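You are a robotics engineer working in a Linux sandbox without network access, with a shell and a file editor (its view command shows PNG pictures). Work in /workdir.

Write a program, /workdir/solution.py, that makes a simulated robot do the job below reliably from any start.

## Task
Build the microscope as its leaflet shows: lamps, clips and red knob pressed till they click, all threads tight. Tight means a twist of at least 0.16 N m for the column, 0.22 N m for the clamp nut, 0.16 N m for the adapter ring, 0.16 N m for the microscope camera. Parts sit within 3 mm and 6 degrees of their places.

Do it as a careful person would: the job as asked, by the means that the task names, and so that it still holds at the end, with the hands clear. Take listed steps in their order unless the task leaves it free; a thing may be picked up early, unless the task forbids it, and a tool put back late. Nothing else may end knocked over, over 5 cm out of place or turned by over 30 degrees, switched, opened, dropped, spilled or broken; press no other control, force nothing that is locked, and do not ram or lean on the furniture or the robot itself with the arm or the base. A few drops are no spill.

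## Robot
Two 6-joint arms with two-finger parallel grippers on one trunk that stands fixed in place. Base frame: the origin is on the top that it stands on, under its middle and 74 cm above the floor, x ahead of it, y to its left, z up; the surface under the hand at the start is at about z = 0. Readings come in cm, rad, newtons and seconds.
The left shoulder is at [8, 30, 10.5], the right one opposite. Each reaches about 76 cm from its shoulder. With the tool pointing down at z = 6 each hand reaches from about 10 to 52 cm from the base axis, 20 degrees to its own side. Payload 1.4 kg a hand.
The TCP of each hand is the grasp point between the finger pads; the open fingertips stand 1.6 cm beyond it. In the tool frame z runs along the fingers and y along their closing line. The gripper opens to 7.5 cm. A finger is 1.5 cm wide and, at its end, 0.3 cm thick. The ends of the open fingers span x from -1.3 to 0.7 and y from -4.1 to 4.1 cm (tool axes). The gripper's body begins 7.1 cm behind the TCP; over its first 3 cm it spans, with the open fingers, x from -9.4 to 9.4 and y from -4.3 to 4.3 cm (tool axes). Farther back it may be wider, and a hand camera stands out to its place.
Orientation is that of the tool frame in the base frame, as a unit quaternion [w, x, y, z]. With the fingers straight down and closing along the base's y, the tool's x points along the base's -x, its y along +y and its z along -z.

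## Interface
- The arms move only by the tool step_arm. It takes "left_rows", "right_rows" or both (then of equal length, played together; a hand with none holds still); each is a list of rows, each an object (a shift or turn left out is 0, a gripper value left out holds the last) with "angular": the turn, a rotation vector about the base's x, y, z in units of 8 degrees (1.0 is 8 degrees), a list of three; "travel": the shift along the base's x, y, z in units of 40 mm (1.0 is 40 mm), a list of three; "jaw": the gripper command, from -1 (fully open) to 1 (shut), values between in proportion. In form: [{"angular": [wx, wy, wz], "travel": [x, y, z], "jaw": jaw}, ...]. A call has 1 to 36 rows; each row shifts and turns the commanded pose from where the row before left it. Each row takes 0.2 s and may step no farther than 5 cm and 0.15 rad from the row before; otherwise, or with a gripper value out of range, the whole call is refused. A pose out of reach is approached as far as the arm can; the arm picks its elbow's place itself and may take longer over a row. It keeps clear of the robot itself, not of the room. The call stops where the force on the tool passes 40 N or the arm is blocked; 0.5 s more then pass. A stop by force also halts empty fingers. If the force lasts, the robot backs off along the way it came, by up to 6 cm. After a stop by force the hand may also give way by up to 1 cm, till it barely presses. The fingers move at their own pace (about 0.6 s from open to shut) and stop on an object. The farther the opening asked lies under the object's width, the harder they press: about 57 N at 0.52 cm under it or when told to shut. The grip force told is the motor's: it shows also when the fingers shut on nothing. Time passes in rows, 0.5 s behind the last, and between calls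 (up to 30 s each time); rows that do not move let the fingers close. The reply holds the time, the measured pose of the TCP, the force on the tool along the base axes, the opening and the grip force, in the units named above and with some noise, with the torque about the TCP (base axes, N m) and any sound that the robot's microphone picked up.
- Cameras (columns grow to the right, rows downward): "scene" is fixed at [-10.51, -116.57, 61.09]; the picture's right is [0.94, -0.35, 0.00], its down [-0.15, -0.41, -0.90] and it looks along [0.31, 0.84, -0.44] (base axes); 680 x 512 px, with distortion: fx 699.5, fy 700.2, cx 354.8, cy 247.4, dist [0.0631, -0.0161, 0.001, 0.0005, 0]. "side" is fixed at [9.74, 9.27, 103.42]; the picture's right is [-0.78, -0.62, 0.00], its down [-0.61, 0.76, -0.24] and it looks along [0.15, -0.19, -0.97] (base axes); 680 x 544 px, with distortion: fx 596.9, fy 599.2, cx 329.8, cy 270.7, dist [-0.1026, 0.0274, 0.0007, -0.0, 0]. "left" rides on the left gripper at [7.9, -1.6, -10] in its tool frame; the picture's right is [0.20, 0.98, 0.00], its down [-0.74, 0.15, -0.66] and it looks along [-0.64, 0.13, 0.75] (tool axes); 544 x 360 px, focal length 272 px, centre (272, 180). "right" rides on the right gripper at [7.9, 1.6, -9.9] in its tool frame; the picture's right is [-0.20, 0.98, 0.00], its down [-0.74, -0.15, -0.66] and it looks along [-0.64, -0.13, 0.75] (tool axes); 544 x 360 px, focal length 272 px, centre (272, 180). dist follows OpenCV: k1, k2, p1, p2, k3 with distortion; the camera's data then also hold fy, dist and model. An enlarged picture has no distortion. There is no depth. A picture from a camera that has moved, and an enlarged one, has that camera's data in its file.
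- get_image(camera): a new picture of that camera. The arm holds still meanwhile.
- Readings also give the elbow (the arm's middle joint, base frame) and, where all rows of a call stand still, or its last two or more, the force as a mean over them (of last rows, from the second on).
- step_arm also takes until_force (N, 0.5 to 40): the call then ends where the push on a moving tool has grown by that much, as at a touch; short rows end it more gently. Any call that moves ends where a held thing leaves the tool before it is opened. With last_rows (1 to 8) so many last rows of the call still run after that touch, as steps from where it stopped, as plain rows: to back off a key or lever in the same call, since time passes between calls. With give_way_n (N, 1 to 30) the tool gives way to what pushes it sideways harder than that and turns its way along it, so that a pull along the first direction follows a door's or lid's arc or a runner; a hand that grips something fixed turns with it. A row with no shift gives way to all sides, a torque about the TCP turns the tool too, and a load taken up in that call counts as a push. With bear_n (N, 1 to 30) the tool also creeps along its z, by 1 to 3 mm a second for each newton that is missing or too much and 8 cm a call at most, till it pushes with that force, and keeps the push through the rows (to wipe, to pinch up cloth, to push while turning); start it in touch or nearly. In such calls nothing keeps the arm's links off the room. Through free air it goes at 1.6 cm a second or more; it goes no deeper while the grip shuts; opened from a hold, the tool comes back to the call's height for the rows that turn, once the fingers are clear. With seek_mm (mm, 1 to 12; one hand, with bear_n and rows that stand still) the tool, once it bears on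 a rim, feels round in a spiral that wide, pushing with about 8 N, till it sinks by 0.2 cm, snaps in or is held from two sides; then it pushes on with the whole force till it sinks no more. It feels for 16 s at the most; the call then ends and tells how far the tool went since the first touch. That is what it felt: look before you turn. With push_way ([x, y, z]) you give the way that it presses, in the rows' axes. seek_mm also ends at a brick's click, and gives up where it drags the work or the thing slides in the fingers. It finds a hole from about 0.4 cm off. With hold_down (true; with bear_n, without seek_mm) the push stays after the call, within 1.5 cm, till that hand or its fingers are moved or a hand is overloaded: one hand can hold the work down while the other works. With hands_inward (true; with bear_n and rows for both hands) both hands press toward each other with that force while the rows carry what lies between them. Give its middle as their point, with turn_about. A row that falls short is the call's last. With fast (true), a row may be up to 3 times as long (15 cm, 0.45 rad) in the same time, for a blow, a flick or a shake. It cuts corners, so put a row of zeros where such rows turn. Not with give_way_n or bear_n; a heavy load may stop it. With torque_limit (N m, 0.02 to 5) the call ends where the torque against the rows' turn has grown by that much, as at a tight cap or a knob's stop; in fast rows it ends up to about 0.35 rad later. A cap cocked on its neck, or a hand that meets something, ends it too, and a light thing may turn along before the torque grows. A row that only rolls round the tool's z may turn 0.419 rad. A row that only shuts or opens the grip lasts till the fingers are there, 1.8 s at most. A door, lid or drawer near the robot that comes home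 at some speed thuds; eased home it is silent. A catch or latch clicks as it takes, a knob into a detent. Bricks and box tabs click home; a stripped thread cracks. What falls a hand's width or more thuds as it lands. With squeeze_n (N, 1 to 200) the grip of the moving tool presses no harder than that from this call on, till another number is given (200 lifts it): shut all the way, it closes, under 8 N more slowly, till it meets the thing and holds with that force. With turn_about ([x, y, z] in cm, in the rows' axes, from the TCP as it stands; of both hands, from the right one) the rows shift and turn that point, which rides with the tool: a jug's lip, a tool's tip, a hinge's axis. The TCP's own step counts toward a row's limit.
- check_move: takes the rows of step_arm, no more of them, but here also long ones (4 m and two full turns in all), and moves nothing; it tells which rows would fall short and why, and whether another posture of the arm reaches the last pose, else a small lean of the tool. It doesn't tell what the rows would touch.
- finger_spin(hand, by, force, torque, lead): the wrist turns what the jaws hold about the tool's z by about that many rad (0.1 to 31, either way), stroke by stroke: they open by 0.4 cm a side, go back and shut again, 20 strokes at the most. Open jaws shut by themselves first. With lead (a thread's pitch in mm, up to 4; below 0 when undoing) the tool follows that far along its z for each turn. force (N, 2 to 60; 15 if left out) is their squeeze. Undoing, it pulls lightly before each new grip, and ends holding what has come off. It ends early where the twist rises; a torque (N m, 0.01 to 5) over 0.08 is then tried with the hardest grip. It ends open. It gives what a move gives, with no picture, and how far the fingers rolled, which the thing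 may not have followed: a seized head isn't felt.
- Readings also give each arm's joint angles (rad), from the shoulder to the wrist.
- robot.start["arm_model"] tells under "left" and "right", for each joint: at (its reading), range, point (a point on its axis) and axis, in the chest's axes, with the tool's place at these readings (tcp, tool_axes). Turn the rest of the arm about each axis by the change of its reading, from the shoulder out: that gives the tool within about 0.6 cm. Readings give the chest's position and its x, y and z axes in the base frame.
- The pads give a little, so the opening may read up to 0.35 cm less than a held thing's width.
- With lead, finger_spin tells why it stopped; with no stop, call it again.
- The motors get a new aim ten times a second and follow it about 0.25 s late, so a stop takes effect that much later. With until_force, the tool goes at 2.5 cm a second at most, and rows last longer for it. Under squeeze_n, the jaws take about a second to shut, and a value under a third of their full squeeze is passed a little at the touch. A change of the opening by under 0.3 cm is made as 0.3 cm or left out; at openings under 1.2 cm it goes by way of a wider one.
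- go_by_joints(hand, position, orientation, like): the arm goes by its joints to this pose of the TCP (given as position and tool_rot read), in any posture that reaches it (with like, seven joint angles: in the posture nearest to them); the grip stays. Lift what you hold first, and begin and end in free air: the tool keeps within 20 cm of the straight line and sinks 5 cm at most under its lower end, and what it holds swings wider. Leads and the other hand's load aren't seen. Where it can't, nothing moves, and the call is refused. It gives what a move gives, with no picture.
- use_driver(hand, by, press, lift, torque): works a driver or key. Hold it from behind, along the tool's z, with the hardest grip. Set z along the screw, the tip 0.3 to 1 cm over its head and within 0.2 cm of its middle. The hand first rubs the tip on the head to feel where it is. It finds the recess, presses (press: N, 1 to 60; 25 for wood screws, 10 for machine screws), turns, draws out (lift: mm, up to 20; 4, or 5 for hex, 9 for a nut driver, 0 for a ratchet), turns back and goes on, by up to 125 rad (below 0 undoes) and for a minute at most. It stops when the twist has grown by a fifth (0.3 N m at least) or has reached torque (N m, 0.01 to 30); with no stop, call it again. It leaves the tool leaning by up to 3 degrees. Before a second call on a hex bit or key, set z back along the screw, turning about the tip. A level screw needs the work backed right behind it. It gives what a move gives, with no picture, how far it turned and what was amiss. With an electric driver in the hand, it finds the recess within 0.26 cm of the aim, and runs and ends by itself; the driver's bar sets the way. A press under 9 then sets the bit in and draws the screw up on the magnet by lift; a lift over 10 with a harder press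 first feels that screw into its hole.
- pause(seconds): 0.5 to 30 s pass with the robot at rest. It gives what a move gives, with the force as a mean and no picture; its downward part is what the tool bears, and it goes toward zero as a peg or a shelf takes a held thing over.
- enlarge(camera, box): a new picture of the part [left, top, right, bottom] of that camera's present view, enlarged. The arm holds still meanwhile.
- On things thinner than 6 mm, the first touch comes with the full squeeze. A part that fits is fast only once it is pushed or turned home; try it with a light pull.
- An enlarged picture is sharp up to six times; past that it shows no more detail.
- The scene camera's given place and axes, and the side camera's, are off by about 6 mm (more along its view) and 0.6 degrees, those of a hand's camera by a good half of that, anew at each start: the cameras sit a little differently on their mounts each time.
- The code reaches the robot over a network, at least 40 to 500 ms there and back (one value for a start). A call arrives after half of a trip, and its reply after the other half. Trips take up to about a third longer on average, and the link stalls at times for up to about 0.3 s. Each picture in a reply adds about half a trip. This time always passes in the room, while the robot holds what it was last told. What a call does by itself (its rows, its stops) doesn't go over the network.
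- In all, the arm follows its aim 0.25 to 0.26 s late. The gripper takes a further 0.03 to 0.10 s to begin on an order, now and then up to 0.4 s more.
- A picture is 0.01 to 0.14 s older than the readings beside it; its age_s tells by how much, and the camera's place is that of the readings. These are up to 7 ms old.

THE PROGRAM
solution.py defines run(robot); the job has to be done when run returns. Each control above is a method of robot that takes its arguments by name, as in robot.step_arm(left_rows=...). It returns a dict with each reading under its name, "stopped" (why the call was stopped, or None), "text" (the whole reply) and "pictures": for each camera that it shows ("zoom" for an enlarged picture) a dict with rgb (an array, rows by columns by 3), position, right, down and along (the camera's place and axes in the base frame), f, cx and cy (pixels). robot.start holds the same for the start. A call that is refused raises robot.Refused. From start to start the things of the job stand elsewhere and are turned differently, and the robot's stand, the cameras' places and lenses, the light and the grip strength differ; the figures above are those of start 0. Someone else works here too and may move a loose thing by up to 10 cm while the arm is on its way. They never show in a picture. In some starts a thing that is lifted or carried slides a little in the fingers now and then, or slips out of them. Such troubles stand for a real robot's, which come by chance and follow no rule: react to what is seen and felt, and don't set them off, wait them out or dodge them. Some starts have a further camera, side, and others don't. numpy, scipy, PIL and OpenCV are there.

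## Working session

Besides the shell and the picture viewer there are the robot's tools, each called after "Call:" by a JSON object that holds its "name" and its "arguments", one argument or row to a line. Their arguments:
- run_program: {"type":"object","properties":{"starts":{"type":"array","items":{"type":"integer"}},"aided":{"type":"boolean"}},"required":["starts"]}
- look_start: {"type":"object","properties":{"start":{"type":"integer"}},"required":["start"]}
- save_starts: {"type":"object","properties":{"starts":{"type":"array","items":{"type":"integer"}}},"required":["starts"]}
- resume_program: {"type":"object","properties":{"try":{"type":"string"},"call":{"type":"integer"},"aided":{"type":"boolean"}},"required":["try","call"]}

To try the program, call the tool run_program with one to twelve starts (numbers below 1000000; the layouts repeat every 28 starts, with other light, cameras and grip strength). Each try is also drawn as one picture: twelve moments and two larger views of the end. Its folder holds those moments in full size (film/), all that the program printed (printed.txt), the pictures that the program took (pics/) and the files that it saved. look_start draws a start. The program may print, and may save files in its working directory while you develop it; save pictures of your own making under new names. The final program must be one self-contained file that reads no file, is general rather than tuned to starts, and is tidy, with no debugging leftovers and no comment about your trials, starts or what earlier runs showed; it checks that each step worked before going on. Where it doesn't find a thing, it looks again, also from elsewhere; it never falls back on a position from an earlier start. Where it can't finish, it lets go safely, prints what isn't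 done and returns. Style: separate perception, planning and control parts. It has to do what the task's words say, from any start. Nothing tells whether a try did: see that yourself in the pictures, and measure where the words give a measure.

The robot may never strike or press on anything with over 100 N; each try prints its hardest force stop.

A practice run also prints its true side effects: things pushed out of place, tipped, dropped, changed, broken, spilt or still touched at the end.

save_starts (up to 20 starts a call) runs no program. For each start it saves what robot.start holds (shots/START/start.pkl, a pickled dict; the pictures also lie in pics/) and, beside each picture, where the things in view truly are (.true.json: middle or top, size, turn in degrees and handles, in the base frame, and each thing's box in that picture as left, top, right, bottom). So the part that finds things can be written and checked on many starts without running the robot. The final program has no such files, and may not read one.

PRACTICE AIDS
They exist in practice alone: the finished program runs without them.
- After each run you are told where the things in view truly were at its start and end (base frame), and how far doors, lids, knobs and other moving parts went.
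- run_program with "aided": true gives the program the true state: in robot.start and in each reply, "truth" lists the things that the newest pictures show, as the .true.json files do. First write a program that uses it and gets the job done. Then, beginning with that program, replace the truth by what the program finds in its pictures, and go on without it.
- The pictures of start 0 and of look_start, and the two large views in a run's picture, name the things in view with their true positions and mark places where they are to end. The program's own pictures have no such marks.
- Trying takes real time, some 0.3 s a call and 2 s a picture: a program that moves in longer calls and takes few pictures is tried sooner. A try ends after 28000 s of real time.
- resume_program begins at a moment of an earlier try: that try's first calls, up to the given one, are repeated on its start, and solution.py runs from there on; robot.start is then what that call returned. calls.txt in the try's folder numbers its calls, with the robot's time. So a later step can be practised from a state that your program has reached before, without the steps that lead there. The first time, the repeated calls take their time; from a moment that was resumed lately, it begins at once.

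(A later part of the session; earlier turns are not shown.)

```bash
cd /workdir && cat src/d_sight.py src/e_belief.py
```

```text
from c_kit import *

# =====================================================================================
# Perception, part 1: pictures, and shapes fitted to their edges.
# =====================================================================================


class View:
    """One picture of a hand's camera."""

    def __init__(self, picture, hand, camera, hidden_by=()):
        self.rgb, self.hand, self.camera, self.hidden_by = picture["rgb"], hand, camera, list(hidden_by)
        self.f, self.centre = float(picture["f"]), np.array([picture["cx"], picture["cy"]]) - 0.5
        self.size = np.array(self.rgb.shape[1::-1])
        self.tone = cv2.GaussianBlur(np.log(self.rgb.astype(np.float32) + 25), (0, 0), 0.8)
        self.level = cv2.GaussianBlur(self.rgb.astype(np.float32) / 255, (0, 0), 0.7)

    def reduced(self, times):
        small = cv2.resize(self.rgb, None, fx=1 / times, fy=1 / times, interpolation=cv2.INTER_AREA)
        cx, cy = (self.centre + 0.5) / times
        return View(dict(rgb=small, f=self.f / times, cx=cx, cy=cy), self.hand, self.camera, self.hidden_by)

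    def project(self, points):
        c = apply(inv(self.camera), points)
        return self.centre + self.f * c[..., :2] / np.maximum(c[..., 2:], 1e-3)

    def rays(self, pixels):
        return unit(np.c_[(pixels - self.centre) / self.f, np.ones(len(pixels))]) @ self.camera[:3, :3].T

    def inside(self, pixels, margin=2):
        return ((pixels > margin) & (pixels < self.size - 1 - margin)).all(-1)

    def sample(self, pixels, image=None):
        image = self.tone if image is None else image
        flat = pixels.reshape(-1, 2).astype(np.float32)
        padded = np.vstack([flat, np.zeros((-len(flat) % 1024 or 1024, 2), np.float32)]).reshape(-1, 1024, 2)
        values = cv2.remap(image, padded, None, cv2.INTER_LINEAR, borderMode=cv2.BORDER_REPLICATE)
        return values.reshape(padded.size // 2, -1)[:len(flat)].reshape(*pixels.shape[:-1], values[0, 0].size)

    def motion(self, place, points):
        """How the pixels of a thing's points move with a twist of the thing: (point, 2, 6)."""
        local = inv(self.camera) @ place
        c = apply(local, points)
        slope = np.zeros((len(c), 2, 3))
        slope[:, 0, 0] = slope[:, 1, 1] = 1
        slope[:, :, 2] = -c[:, :2] / c[:, 2:]
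        slope = (slope * self.f / c[:, 2, None, None]) @ local[:3, :3]
        return np.concatenate([slope, np.cross(points[:, None], slope)], axis=2)

    def pixel_size(self, point):
        """The length that a pixel spans at a point."""
        return max(apply(inv(self.camera), point)[2], 5.0) / self.f


class Outline:
    """The edges of a shape that should show in a view, with the colour step expected at each."""

    def __init__(self, view, shape, place, around=(), most=300, rim_only=False):
        eye, scale = view.camera[:3, 3], view.pixel_size(apply(place, shape.middle))
        points, tangents = shape.edges(place, eye, 3.0 * scale)
        keep = np.flatnonzero(view.inside(view.project(apply(place, points)), 4))
        keep = keep[thinned(len(keep), 3 * most)]
        points, tangents = points[keep], tangents[keep]
        world = apply(place, points)
        pixels = view.project(world)
        normals = unit(view.project(world + 0.01 * tangents @ place[:3, :3].T) - pixels)[:, ::-1] * (1, -1)
        probes = np.vstack([pixels + k * normals for k in (0, -1.2, 1.2, -2.6, 2.6)])
        things = [(shape, place), *around, *view.hidden_by]
        length, which, colour = (a.reshape(5, len(points), *a.shape[1:]) for a in cast(things, eye, view.rays(probes)))
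        depth = np.linalg.norm(world - eye, axis=1)
        covered = (which[1:] > 0) & (length[1:] < depth - 0.3 - 6 * scale)
        seen = (length[0] > depth - 0.06 - 2 * scale) & ~covered.any(0)
        tone = np.log(colour + 25)
        step = tone[2] - tone[1]
        steady = (np.abs(tone[3] - tone[1]).max(1) < 0.12) & (np.abs(tone[4] - tone[2]).max(1) < 0.12)
        free = (which[1] < 0) != (which[2] < 0)
        dark = np.where((which[1] < 0)[:, None], colour[2], colour[1]).max(1) < 90
        step[free] = np.where(dark[free, None], np.where(which[1, free] < 0, -0.5, 0.5)[:, None], 0)
        strength = np.linalg.norm(step, axis=1)
        jump = np.abs(np.minimum(length[1], 1e3) - np.minimum(length[2], 1e3)) > 0.6 + 12 * scale
        plain = free if rim_only else free | (strength > 0.2) | jump & (strength > 0.1)
        keep = np.flatnonzero(seen & steady & plain)
        keep = keep[thinned(len(keep), most)]
        self.view, self.points, self.normals = view, points[keep], normals[keep]
        self.firm = (free | (np.abs(colour[2] - colour[1]).max(1) > 40))[keep]
        self.step = np.where((strength[keep] > 0.45)[:, None], unit(step[keep]), 0)

    def strength(self, change):
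        return np.where(self.step.any(1), np.maximum((change * self.step).sum(-1), 0), np.linalg.norm(change, axis=-1))

    def response(self, pixels, width=1.0):
        """How well, from 0 to 1, the picture shows each edge at these pixels (..., edge, 2), give or take a width."""
        across = 0.8 * width * self.normals
        change = self.strength(self.view.sample(pixels + across) - self.view.sample(pixels - across))
        return np.minimum(change / (0.2 * width ** 0.3), 1)

    def match(self, pixels, span):
        """For each edge the offset along its normal of the likeliest step in the picture (nan if none)."""
        offsets = np.arange(-np.ceil(span) - 1, np.ceil(span) + 1.01, 0.5)
        spots = pixels + offsets[:, None, None] * self.normals
        along, level = self.normals[:, ::-1] * (1, -1), self.view.level
        r = self.strength(sum(self.view.sample(spots + k * along + 0.8 * self.normals, level)
                              - self.view.sample(spots + k * along - 0.8 * self.normals, level) for k in (-1, 0, 1)) / 3)
        peak = (r[1:-1] >= r[:-2]) & (r[1:-1] > r[2:]) & (r[1:-1] > 0.022)
        near = np.exp(-0.5 * (offsets[1:-1, None] / (0.6 * span + 0.5)) ** 2)
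        merit = np.where(peak, np.sqrt(np.minimum(r[1:-1], 0.25)) * near, 0)
        best, column = merit.argmax(0) + 1, np.arange(len(pixels))
        a, b, c = r[best - 1, column], r[best, column], r[best + 1, column]
        found = offsets[best] + 0.25 * (a - c) / np.minimum(a - 2 * b + c, -1e-9)
        return np.where(merit.max(0) > 0, found, np.nan)


def thinned(count, most):
    return np.linspace(0, count - 1, min(count, most)).astype(int)


class Fit:
    """A shape's place as a picture shows it, starting from a guess and the guess's covariance.

    place is the result, information and pull its weight and gradient as twists of the shape, share the part
    of its edges that were found, and surprise how far it lies from the guess in standard deviations."""

    def __init__(self, view, shape, guess, doubt, around=(), rim_only=False):
        self.view, self.place, self.share, self.count, self.surprise = view, guess, 0.0, 0, 0.0
        scale = view.pixel_size(apply(guess, shape.middle))
        self.tolerance = max(1.0, 0.04 / scale)
        left = self.hunt(shape, doubt, around, rim_only)
        outline = Outline(view, shape, self.place, around, 150, rim_only)
        if len(outline.points) < 12:
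            return
        weight = np.linalg.inv(doubt + 1e-9 * np.eye(6))
        slopes = np.einsum("ni,nij->nj", outline.normals, view.motion(self.place, outline.points))
        span = min(2.5 * np.sqrt(np.einsum("ni,ij,nj->n", slopes, left, slopes).max()), 14)
        for span in np.geomspace(max(span, 3 * self.tolerance), 2 * self.tolerance, 3 if span < 7 else 5):
            outline = Outline(view, shape, self.place, around, 300, rim_only)
            if len(outline.points) < 12:
                return
            offsets = outline.match(view.project(apply(self.place, outline.points)), span)
            slopes = np.einsum("ni,nij->nj", outline.normals, view.motion(self.place, outline.points))
            found, offsets = np.isfinite(offsets), np.nan_to_num(offsets)
            away, x = untwist(inv(guess) @ self.place), np.zeros(6)
            for width in (0.6, 0.4, 0.3, 0.3):
                w = found / (1 + ((offsets - slopes @ x) / (width * span)) ** 2) ** 2 / (0.45 * span) ** 2
                self.information = slopes.T @ (slopes * w[:, None])
                x = np.linalg.solve(self.information + weight, slopes.T @ (w * offsets) - weight @ away)
            self.place, misses = self.place @ twist(x), offsets - slopes @ x
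        self.pull, self.count = slopes.T @ (w * misses), len(misses)
        self.share = np.average(found & (np.abs(misses) < self.tolerance), weights=0.2 + 0.8 * outline.firm)
        self.surprise = np.sqrt((away + x) @ weight @ (away + x))
        self.blur(shape, scale)

    def hunt(self, shape, doubt, around, rim_only):
        """Try the outline at the places that the doubt allows, from coarse to fine; tells the doubt that is left."""
        for _ in range(4):
            values, vectors = np.linalg.eigh(doubt)
            root = vectors * np.sqrt(np.maximum(values, 0))
            outline = Outline(self.view, shape, self.place, around, 100, rim_only)
            if len(outline.points) < 12:
                break
            slopes = np.einsum("ni,nij->nj", outline.normals, self.view.motion(self.place, outline.points)) @ root
            _, gains, ways = np.linalg.svd(slopes / np.sqrt(len(slopes)), full_matrices=False)
            if gains[0] < 1.3 * self.tolerance:
                break
            step = 1.3
            while np.prod(1 + 2 * np.floor(3.2 * gains / step)) > 9000:
                step *= 1.15
            counts = np.floor(3.2 * gains / step)
            grid = np.stack(np.meshgrid(*[np.arange(-n, n + 1) * step / gain for n, gain in zip(counts, gains + 1e-9)]), -1)
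            grid = grid.reshape(-1, 6)[(grid.reshape(-1, 6) ** 2).sum(1) < 13]
            twists = grid @ ways @ root.T
            turns = Rotation.from_rotvec(twists[:, 3:]).as_matrix()
            pixels = self.view.project(apply(self.place, outline.points @ turns.transpose(0, 2, 1) + twists[:, None, :3]))
            merit = outline.response(pixels, max(1.0, 0.55 * step)).mean(1) - 0.008 * (grid ** 2).sum(1)
            self.place = self.place @ twist(twists[merit.argmax()])
            root = root @ ways.T * np.minimum(1, 0.6 * step / (gains + 1e-9))
            doubt = root @ root.T
        return doubt

    def blur(self, shape, scale):
        """Allow for errors that all edges share: those of the shape's measures and of the picture's sharpness."""
        sight = shape.middle - apply(inv(self.place), self.view.camera[:3, 3])
        slack = np.hypot(0.012, 0.12 * scale)
        floor = np.diag(np.repeat([slack, 1.3 * slack / shape.reach], 3) ** 2)
        floor[:3, :3] += np.outer(sight, sight) * (1.3 * slack / shape.reach) ** 2
        about = carry(pose(shape.middle))
        soften = np.linalg.inv(np.eye(6) + self.information @ about @ floor @ about.T)
        self.information, self.pull = soften @ self.information, soften @ self.pull
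from d_sight import *

# =====================================================================================
# Perception, part 2: one Kalman filter over the arms' errors and the places of things.
# =====================================================================================


def spread(shift, turn):
    """Covariance of a twist from standard deviations (cm, degrees), each one number or three."""
    return np.diag(np.r_[np.broadcast_to(shift, 3), np.broadcast_to(turn, 3) * DEG] ** 2)


class ArmError:
    """True joint angles less read ones: offsets, sag under weight, play, and a rest that drifts with posture."""

    DRIFT = np.array([0.05, 0.05, 0.05, 0.08, 0.08, 0.08]) * DEG
    DOUBT = np.r_[np.array([1.2, 1.5, 1.5, 2.0, 2.0, 2.0, 0.1, 0.15, 0.5, 0.5, 0.1, 0.05, 0.05]) * DEG, DRIFT]
    FREE_JOINTS = [0, 4, 5]

    def __init__(self, hand):
        self.hand, self.q, self.side_of_play = hand, None, np.zeros(6)
        self.x = np.zeros(len(self.DOUBT))

    def terms(self, q):
        eye = np.eye(6)
        return np.c_[eye, np.diag(gravity_torques(self.hand, q))[:, 1:5],
                     np.diag(-self.side_of_play)[:, self.FREE_JOINTS], eye]

    def true_joints(self, q=None):
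        q = self.q if q is None else q
        return q + self.terms(q) @ self.x

    def read_joints(self, true):
        q = true - self.terms(true) @ self.x
        return true - self.terms(q) @ self.x

    def slopes(self):
        _, points, axes = chain(self.hand, self.true_joints())
        return np.c_[np.cross(points, axes), axes].T @ self.terms(self.q)


class Belief:
    """Frames hang on each other, on the table (None) or on a wrist (the hand's name)."""

    def __init__(self):
        self.cov, self.slots = np.zeros((0, 0)), {}
        self.local, self.parent, self.lost = {}, {}, set()
        self.errors = {hand: ArmError(hand) for hand in SIDE}
        self.opening = dict.fromkeys(SIDE, OPEN)
        for hand in SIDE:
            self.renew(hand, np.diag(ArmError.DOUBT ** 2))
            self.put(hand + " fingers", np.eye(4), spread(0.04, 0.1), hand)
            self.put(hand + " eye", CAMERA_MOUNT[hand], spread((0.19, 0.19, 0.42), 0.25), hand)
        for name in ON_TABLE:
            self.put(name, np.eye(4), spread(1, 1))
            self.forget(name)
        for name, local in ON_TRAY.items():
            self.put(name, local, spread((0.15, 0.15, 0.03), 2.5 if "lamp" in name else (0.5, 0.5, 2.5)), "tray")

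    def renew(self, name, cov):
        if name not in self.slots:
            self.slots[name] = slice(len(self.cov), len(self.cov) + len(cov))
            self.cov = np.pad(self.cov, (0, len(cov)))
        slot = self.slots[name]
        self.cov[slot], self.cov[:, slot] = 0, 0
        self.cov[slot, slot] = cov

    def put(self, name, local, doubt, parent=None):
        """Set a frame afresh on its parent."""
        self.renew(name, doubt)
        self.local[name], self.parent[name] = local, parent
        self.lost.discard(name)

    def hang(self, name, parent):
        """Hang a frame on another parent where it is."""
        change = self.slopes(name, parent)
        self.local[name], self.parent[name] = inv(self.place(parent)) @ self.place(name), parent
        slot = self.slots[name]
        self.cov[slot] = change @ self.cov
        self.cov[:, slot] = self.cov @ change.T

    def loosen(self, name, doubt):
        self.cov[self.slots[name], self.slots[name]] += doubt

    def forget(self, name):
        self.local[name], self.parent[name] = self.place(name), None
        self.lost.add(name)

    def knows(self, name):
        return self.root(name) not in self.lost

    def names(self):
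        return [name for name in self.local if kind(name) in SHAPES and self.knows(name)]

    def riders(self, name):
        """The things that hang on a thing, also by way of others."""
        children = [child for child, parent in self.parent.items() if parent == name and kind(child) in SHAPES]
        return children + [rider for child in children for rider in self.riders(child)]

    def with_fittings(self, name):
        """The shape of a thing together with the low things on it."""
        fittings = [(shape_of(rider), self.local[rider]) for rider in self.riders(name) if self.parent[rider] == name]
        return Shape(*shape_of(name).solids, *[solid.moved(local) for shape, local in fittings for solid in shape.solids
                                               if apply(local, shape.skin(1.0))[:, 2].max() < 7.8])

    def root(self, name):
        """The thing on the table, or the hand, that a frame hangs on in the end."""
        while name not in SIDE and self.parent[name] is not None:
            name = self.parent[name]
        return name

    def held(self, hand):
        return [name for name in self.names() if self.root(name) == hand]

    def things(self, leave_out=()):
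        return [(shape_of(name), self.place(name)) for name in self.names() if name not in leave_out]

    def hand_things(self, hand, tool=None, opening=None):
        tool = self.place(hand + " fingers") if tool is None else tool
        opening = round(self.opening[hand] if opening is None else opening, 1)
        return [(fingers_shape(opening), tool), (palm_shape(opening), tool)]

    def arm_things(self, hand, q=None):
        q = self.errors[hand].true_joints() if q is None else q
        tool = chain(hand, q)[0]
        return [*self.hand_things(hand, tool), (camera_shape(hand), tool), *link_things(hand, q)]

    def place(self, name):
        if name is None:
            return np.eye(4)
        if name in SIDE:
            return chain(name, self.errors[name].true_joints())[0]
        return self.place(self.parent[name]) @ self.local[name]

    def world_slopes(self, name):
        slopes = np.zeros((6, len(self.cov)))
        while name is not None and name not in SIDE:
            slopes[:, self.slots[name]] = carry(self.place(name))
            name = self.parent[name]
        if name is not None:
            slopes[:, self.slots[name]] = self.errors[name].slopes()
        return slopes

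    def slopes(self, name, seen_from):
        """How the state moves a frame against another one, as a twist of the first."""
        return carry(inv(self.place(name))) @ (self.world_slopes(name) - self.world_slopes(seen_from))

    def doubt(self, name, seen_from):
        slopes = self.slopes(name, seen_from)
        return slopes @ self.cov @ slopes.T

    def read_joints(self, hand, q):
        error = self.errors[hand]
        if error.q is not None and np.abs(q - error.q).max() < 0.0015:
            return
        if error.q is not None:
            error.side_of_play = np.clip(error.side_of_play + (q - error.q) / (0.15 * DEG), -1, 1)
            kept = np.exp(-np.abs(q - error.q) / 0.25 - np.abs(q - error.q).max() / 0.6)
            rows = np.arange(self.slots[hand].stop - 6, self.slots[hand].stop)
            error.x[-6:] *= kept
            self.cov[rows] *= kept[:, None]
            self.cov[:, rows] *= kept
            self.cov[rows, rows] += (1 - kept ** 2) * ArmError.DRIFT ** 2 + (q != error.q) * 0.0003 ** 2
        error.q = q

    def shift(self, x):
        for name, slot in self.slots.items():
            if name in SIDE:
                self.errors[name].x += x[slot]
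            else:
                self.local[name] = self.local[name] @ twist(x[slot])

    def fuse(self, name, seen_from, relative, information, pull=np.zeros(6)):
        """Take in a measurement of a frame's place in another frame."""
        total = np.zeros(len(self.cov))
        for _ in range(3):
            slopes = self.slopes(name, seen_from)
            miss = untwist(inv(self.place(name)) @ self.place(seen_from) @ relative) + slopes @ total
            gain = self.cov @ slopes.T @ np.linalg.inv(np.eye(6) + information @ slopes @ self.cov @ slopes.T)
            step = gain @ (information @ miss + pull) - total
            self.shift(step)
            total += step
        self.cov = self.cov - gain @ information @ slopes @ self.cov
        self.cov = (self.cov + self.cov.T) / 2
```

```bash
cd /workdir && cat src/g_plan.py; cat t14.py dev/replay.py dev/shapefit.py | head -120
```

```text
from f_find import *

# =====================================================================================
# Planning, part 1: clearance, paths and viewpoints.  Joints and poses are the true ones.
# =====================================================================================

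JOINT_LEVER = np.array([42.0, 42.0, 34.0, 22.0, 18.0, 10.0])
JOINT_MARGIN = 0.05


class Trouble(Exception):
    """A step that did not come off."""


class NoWay(Trouble):
    """A move that can't be planned."""


@lru_cache(1)
def keep_out():
    """Points that fence off the robot's mast, the leaflets at the back and the bench to the left."""
    up, along = np.mgrid[0:30:0.9, -34:60:0.9].reshape(2, -1)
    leaflets = np.c_[np.where(along < 34, 51.0, 47.0) + 0.6 * up, along, up][(along < 15) | (along > 34)]
    others = Shape(box((13, 60), (37, 62), (0, 3.5), BLACK), box((50.5, 60), (14, 37), (0, 5), BLACK), *MAST.solids)
    return np.vstack([leaflets, others.skin(0.9)])


class Body:
    """Balls that stand for a hand and what it holds, bunched for a quick first test."""

    def __init__(self, points, radii):
        self.points, self.radii = points, np.broadcast_to(radii, len(points))
        self.bunch = np.unique(np.floor(points / 4), axis=0, return_inverse=True)[1].ravel()
        members = [self.bunch == i for i in range(self.bunch.max() + 1)]
        self.middles = np.array([points[m].mean(0) for m in members])
        self.reaches = np.array([(np.linalg.norm(points[m] - middle, axis=1) + self.radii[m]).max()
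                                 for m, middle in zip(members, self.middles)])

    def holding(self, shape, place):
        skin = apply(place, shape.skin(0.5))
        return Body(np.vstack([self.points, skin]), np.r_[self.radii, np.full(len(skin), 0.05)])


@lru_cache(64)
def hand_body(hand, opening):
    fingers = fingers_shape(opening)
    tips, roots = fingers.skin(0.4), fingers.skin(0.9)
    groups = [(tips[tips[:, 2] > -1.0], 0.03), (roots[roots[:, 2] <= -1.0], 0.15),
              (palm_shape(opening).skin(1.3), 0.3), (camera_shape(hand).skin(1.0), 0.2)]
    return Body(np.vstack([p for p, _ in groups]), np.concatenate([np.full(len(p), r) for p, r in groups]))


def segment_distance(points, a, b):
    s = np.clip((points - a) @ (b - a) / ((b - a) @ (b - a)), 0, 1)
    return np.linalg.norm(points - a - s[:, None] * (b - a), axis=1)


class Room:
    """All that one arm has to keep clear of."""

    def __init__(self, belief, hand, leave_out=(), extra=(), other_arm=True, swept=(), apart=1.5, floor=0.0):
        self.belief, self.hand, self.floor = belief, hand, floor
        things = belief.things([*leave_out, *belief.held(hand)])
        points = [keep_out(), *[apply(place, shape.skin(0.3 if shape.reach < 11 else 0.4)) for shape, place in things],
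                  *[apply(place, shape.skin(0.9)) for shape, place in extra]]
        self.trees = [(cKDTree(np.vstack(points), balanced_tree=False, compact_nodes=False), 0.0)]
        if other_arm:
            points = [apply(place, shape.skin(1.3)) for shape, place in [*belief.arm_things(OTHER[hand]), *swept]]
            self.trees.append((cKDTree(np.vstack(points), balanced_tree=False, compact_nodes=False), apart))

    def body(self, opening=None):
        """The hand as it is now, with what it holds."""
        belief = self.belief
        body = hand_body(self.hand, round(belief.opening[self.hand] if opening is None else opening, 1))
        for name in belief.held(self.hand):
            body = body.holding(shape_of(name), inv(belief.place(self.hand)) @ belief.place(name))
        return body

    def reach(self, tool, margin=JOINT_MARGIN):
        """Joints for a tool pose, or None where the arm doesn't get there with some joint travel to spare."""
        q = joints_for(self.hand, tool)
        if joint_room(q) < 0 or joint_room(self.belief.errors[self.hand].read_joints(q)) < margin:
            return None
        return q

    def clearance(self, q, body, limit=3.0):
        tool, joints = skeleton(self.hand, q)
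        middles, points = apply(tool, body.middles), apply(tool, body.points)
        own = np.minimum(segment_distance(middles, joints[0], joints[1]) - 4.6,
                         segment_distance(middles, joints[1], joints[2]) - 3.8) - 0.6 * body.reaches
        links = np.vstack([np.linspace(joints[1], joints[2], 8)[2:], np.linspace(joints[2], joints[3], 9)[1:],
                           np.linspace(joints[4], joints[5], 3)])
        lens = apply(tool, camera_stalk(self.hand)[1:])
        least = min(limit, own.min(), segment_distance(lens, joints[2], joints[3])[0] - 4.6,
                    (points[:, 2] - body.radii).min() - self.floor, links[:, 2].min() - LINK_RADIUS)
        for tree, apart in self.trees:
            def distances(spots, radii):
                return tree.query(spots, distance_upper_bound=max(least + apart, 0) + np.max(radii))[0] - radii - apart

            near = (distances(middles, body.reaches) < least)[body.bunch]
            least = min(least, distances(links, LINK_RADIUS).min())
            if near.any():
                least = min(least, distances(points[near], body.radii[near]).min())
        return least

    def sweep(self, a, b, body):
        """How far any point of the hand goes, about, between two postures."""
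        corners = body.middles[thinned(len(body.middles), 12)]
        tracks = np.array([apply(chain(self.hand, q)[0], corners) for q in np.linspace(a, b, 3)])
        return np.linalg.norm(np.diff(tracks, axis=0), axis=2).sum(0).max() * 1.1 + 1e-3

    def path(self, start, goal, body, rounds=3):
        """Postures from start to goal between which the arm can go straight by its joints."""
        for wanted, count in ((2.2, 120), (1.6, 250), (1.0, 500))[:rounds]:
            route = Route(self, body, start, goal, wanted).search(count)
            if route:
                return route
        raise NoWay(f"no free path for the {self.hand} arm")


class Route:
    """A search from both ends for a way that keeps a wanted clearance, less only where the ends force it to."""

    def __init__(self, room, body, start, goal, wanted):
        self.room, self.body, self.start, self.goal, self.wanted = room, body, start, goal, wanted
        self.ends = [(q, room.clearance(q, body) - 0.15) for q in (start, goal)]
        self.random = np.random.default_rng(0)

    def spare(self, q):
        need = min(self.wanted, *[clear + 0.08 * effort(q, end) for end, clear in self.ends])
        return self.room.clearance(q, self.body, self.wanted + 2.5) - need

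    def advance(self, a, b):
        """b if the arm gets there from a, or else a posture on the way there."""
        length, s, safe = self.room.sweep(a, b, self.body), 0.0, 0.0
        while s < 1:
            spare = self.spare(a + s * (b - a))
            if spare < 0:
                return a + 0.7 * safe * (b - a)
            s, safe = s + (spare + 0.25 * self.wanted) / length, s
        return b

    def waypoints(self, count):
        """Postures to route through: the ends raised or drawn back, and random ones round the direct way."""
        tools = [chain(self.room.hand, q)[0] for q in (self.start, self.goal)]
        found = [self.room.reach(shifted(tool, far * (-tool[:3, 2] if back else EZ)))
                 for far in (2.5, 6) for back in (False, True) for tool in tools]
        for _ in range(count):
            s, wide = np.clip(self.random.uniform(-0.3, 1.3), 0, 1), self.random.uniform(0.1, 1.3)
            aside = wide * self.random.normal((0, -0.25, -0.1, -0.1, 0, 0), (0.2, 0.3, 0.3, 0.3, 0.25, 0.3))
            found.append(np.clip(self.start + s * (self.goal - self.start) + aside, JOINT_LOW + 0.12, JOINT_HIGH - 0.12))
        return (q for q in found if q is not None and knuckle_out(self.room.hand, q) > 7 and self.spare(q) > 0.2)

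    def search(self, count):
        if self.advance(self.start, self.goal) is self.goal:
            return [self.start, self.goal]
        trees = [[self.start]], [[self.goal]]
        for target in self.waypoints(count):
            branches = []
            for tree in trees:
                branch = min(tree, key=lambda way: effort(way[-1], target))
                branches.append(branch + [self.advance(branch[-1], target)])
                if effort(*branches[-1][-2:]) > 1:
                    tree.append(branches[-1])
            if all(branch[-1] is target for branch in branches):
                return self.shortened(branches[0] + branches[1][-2::-1])
        return None

    def shortened(self, way):
        for _ in range(12):
            i = 0
            while i < len(way) - 2:
                j = next(j for j in range(len(way) - 1, i, -1) if j == i + 1 or self.advance(way[i], way[j]) is way[j])
                way, i = way[:i + 1] + way[j:], i + 1
            if len(way) > 2:
                k = self.random.integers(1, len(way) - 1)
                nearer = way[k] + 0.3 * (way[k - 1] + self.random.uniform() * (way[k + 1] - way[k - 1]) - way[k])
                if self.advance(way[k - 1], nearer) is nearer and self.advance(nearer, way[k + 1]) is way[k + 1]:
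                    way = way[:k] + [nearer] + way[k + 1:]
        return way


def knuckle_out(hand, q):
    _, joints, axes = chain(hand, q)
    return (joints[4] - joints[0]) @ np.cross(axes[1], EZ)


def effort(a, b):
    return np.linalg.norm((a - b) * JOINT_LEVER)


def viewpoints(room, points, distance, dislike, things=()):
    """Unlike postures from which a hand's camera sees some points, the best first.

    dislike rates the directions from the points to the eye."""
    belief, hand, target = room.belief, room.hand, np.mean(points, axis=0)
    now, mount, body = belief.errors[hand].true_joints(), belief.local[hand + " eye"], room.body()
    options = []
    for heading in np.arange(0, 360, 15) * DEG:
        for lean in np.arange(-50, 71, 10) * DEG:
            turn = tool_turn(heading, lean)
            for column in (0, -0.55, 0.55):
                ray = unit((column, -0.3, 1))
                way = -turn @ mount[:3, :3] @ ray
                rating = dislike(way)
                for far in (0.85, 1, 1.2, 1.5, 1.9) if rating < 9 else ():
                    q = joints_for(hand, pose(target - turn @ apply(mount, ray * far * distance), turn))
                    if joint_room(q) > 0.12:
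                        options.append((rating + 2 * abs(far - 1) + abs(column) + effort(q, now) / 60, q))
    ready, given = [], []
    for cost, q in sorted(options, key=lambda option: option[0]) + [(np.inf, None)]:
        while ready and ready[0][0] <= cost:
            best = ready.pop(0)[1]
            if all(effort(best, old) > 22 for old in given):
                given.append(best)
                yield best
        if q is not None and knuckle_out(hand, q) > 8 and room.clearance(q, body) > 2.0:
            hidden = 1 - share_seen(apply(chain(hand, q)[0], mount[:3, 3]), np.array(points), things)
            ready = sorted(ready + [(cost + 4 * hidden, q)], key=lambda option: option[0])
import sys,glob; sys.path.insert(0,'dev')
from devrun import *
from fake import Fake
def offline(run,tag='crash'):
    d=sorted(glob.glob('/workdir/runs/'+(run.replace('.','_start') if '.' in run else run+'*')))[-1]; S=pickle.load(open(f'{d}/state_{tag}.pkl','rb'))
    S['belief'].lost=getattr(S['belief'],'lost',set()); S['attrs'].setdefault('sought',{})
    b=Builder(Fake(0)); b.belief=b.eyes.belief=S['belief']
    for k,v in S['attrs'].items(): setattr(b,k,v)
    for h,a in b.arms.items(): a.belief=b.belief; a.error=b.belief.errors[h]
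    return b,b.belief
if __name__=='__main__':
    b,B=offline('026'); l=b.load; room=b.room('left'); body=room.body()
    place=upright(16,2,0,-60*DEG); q=joints_for('left',shifted(place@l.hold,3*EZ)); q0=b.arms['left'].joints
    print(q0,q,room.clearance(q0,body),room.clearance(q,body),b.room('left',other_arm=False).clearance(q,body), b.arms['right'].tool[:3,3],knuckle_out('left',q))
    for s in np.linspace(0,1,11): print('%.1f'%room.clearance(q0+s*(q-q0),body),end=' ')
    print([(n,B.place(n)[:3,3].round()) for n in B.names() if B.parent[n] is None])
    t=time.time()
    try: print(len(room.path(q0,q,body)))
    except NoWay: print('no')
    print(time.time()-t)
"""dev only: feed recorded replies back to the program"""
import sys,glob; sys.path[:0]=['/workdir/dev','/workdir']
from devrun import *
from rec import load,pic
def rundir(r): return sorted(glob.glob('/workdir/runs/'+(r.replace('.','_start') if '.' in r else r+'*')))[-1]
class Done(Exception): pass
class Tape:
    def __init__(s,run):
        s.d=rundir(run); s.L={n:(name,kw,r) for n,name,kw,r in load(s.d) if name!='note'}; s.n0=int(open(s.d+'/n0').read()) if os.path.exists(s.d+'/n0') else 0
    def state(s,tag):
        """a Builder as it was at a checkpoint (or at the start)"""
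        class R: start=s.L[0][2]
        if tag is None: s.n=0; s.b=Builder(R); return s.b
        S=pickle.load(open(f'{s.d}/state_{tag}.pkl','rb')); s.n=S['call']; R.start=s.L[s.n-s.n0][2]; b=s.b=Builder(R,S['belief'])
        for k,v in S['attrs'].items(): setattr(b,k,v)
        return b
    def view(s,n):
        """the picture of call n, with the joints read up to there"""
        for k in range(s.n+1,n+1): s.b.arms['left'].read(s.L[k-s.n0][2])
        s.n=n; name,kw,r=s.L[n-s.n0]; return s.b.eyes.view(pic(list(r['pictures'].values())[0]),kw['camera'])
    def pictures(s,a,b): return [n+s.n0 for n,(name,kw,r) in s.L.items() if a<=n+s.n0<=b and name in('get_image','enlarge')]
from off import *
from scipy.spatial import cKDTree
def shapefit(fn,p,groups,dof,spans=(14,10,7,5,4,3,3),cams=False,sigp=0.15,fixed=()):
    """groups: list of dict(views=[..],place=T,around=[..]); dof: indexes of twist (world frame about the origin of the part)"""
    fn(p); keys=[k for k in p if k not in fixed]; p0=dict(p)
    for span in spans:
        sh=fn(p); shs=[fn(dict(p,**{k:p[k]+1e-4})) for k in keys]; rows=[]; n=len(keys); blocks=[]
        for g in groups:
            g['i']=n; n+=len(dof)
            for v in g['views']:
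                v.i=n; n+=6*cams
        A=np.zeros((n,n)); b=np.zeros(n); data=[]
        for g in groups:
            pl=g['place']
            for v in g['views']:
                o=Outline(v,sh,pl,g.get('around',()),most=900)
                if len(o.points)<5: continue
                W=apply(pl,o.points); px=v.project(W); d=o.match(px,span); ok=np.isfinite(d); J=np.zeros((len(W),n))
                eye=v.camera[:3,3]; sp=4*max(np.linalg.norm(apply(pl,sh.middle)-eye),5)/v.f
                e0=sh.edges(pl,eye,sp)[0]; idx=cKDTree(e0).query(o.points)[1]
                for k,s2 in enumerate(shs):
                    e=s2.edges(pl,eye,sp)[0]; e=e[idx] if len(e)==len(e0) else e[cKDTree(e).query(o.points)[1]]
                    J[:,k]=np.clip(((v.project(apply(pl,e))-px)*o.normals).sum(1)/1e-4,-150,150)
                for j,k in enumerate(dof):
                    J[:,g['i']+j]=((v.project(apply(mv(pl,np.eye(6)[k]*1e-4),o.points))-px)*o.normals).sum(1)/1e-4
                if cams:
                    c=v.camera
                    for k in range(6):
                        v.camera=c@twist(np.eye(6)[k]*1e-4); J[:,v.i+k]=((v.project(W)-px)*o.normals).sum(1)/1e-4
                    v.camera=c
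                data.append((J[ok],d[ok]))
        J=np.vstack([a for a,_ in data]); d=np.concatenate([a for _,a in data]); x=np.zeros(n)
        Pr=np.full(n,1.0); Pr[:len(keys)]=4/sigp**2; e=np.zeros(n); e[:len(keys)]=[p[k]-p0[k] for k in keys]
        for g in groups:
            for v in g['views']:
                if cams:
                    t=inv(v.told)@v.camera; e[v.i:v.i+6]=np.r_[t[:3,3],rotvec(t)]; Pr[v.i:v.i+6]=getattr(v,'prior',[4,4,2,3e4,3e4,3e4])
        for it in range(6):
            w=1/(1+((d-J@x)/(0.3*span))**2)**2; H=J.T@(J*w[:,None])+np.diag(Pr); x=np.linalg.solve(H,J.T@(w*d)-Pr*e)
        for k,key in enumerate(keys): p[key]+=x[k]
        for g in groups:
            t=np.zeros(6); t[dof]=x[g['i']:g['i']+len(dof)]; g['place']=mv(g['place'],t)
            for v in g['views']:
                if cams: v.camera=v.camera@twist(x[v.i:v.i+6])
    sd=np.sqrt(np.diag(np.linalg.inv(H)))*3
    print(fn.__name__,'inl %.2f'%(abs(d-J@x)<1).mean(),' '.join('%s=%.2f%s'%(k,p[k],'?' if sd[i]>0.05 else '') for i,k in enumerate(keys)))
    return fn(p)
def mv(pl,x): return pose(pl[:3,3]+x[:3],rot(x[3:])@pl[:3,:3])
def noted(run,name,ns,prior=(30,30,10,2e4,2e4,2e4)):
    """one group per picture, placed as the run fitted it"""
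    d=sorted(glob.glob('/workdir/runs/'+run+'*'))[-1]; n0=int(open(d+'/n0').read()) if os.path.exists(d+'/n0') else 0; R=load(d); G=[]
    for n in ns:
        e=[e for e in R if e[0]==n-n0 and e[1]!='note'][0]; N={x[2]['name']:x[2] for x in R if x[1]=='note' and x[2].get('n')==n-n0}
        if name not in N: continue
        m=N[name]; hid=[(s,t) for t,o in m['tools'].values() for s in (fingers_shape(round(o,1)),palm_shape(round(o,1)))]
        v=View(pic(list(e[3]['pictures'].values())[0]),e[2]['camera'],m['camera'],hid); v.told=v.camera; v.prior=list(prior)
        G.append(dict(views=[v],place=m['place'],around=[(shape_of(k),x['place']) for k,x in N.items() if k!=name and x['share']>.6]))
    return G
```

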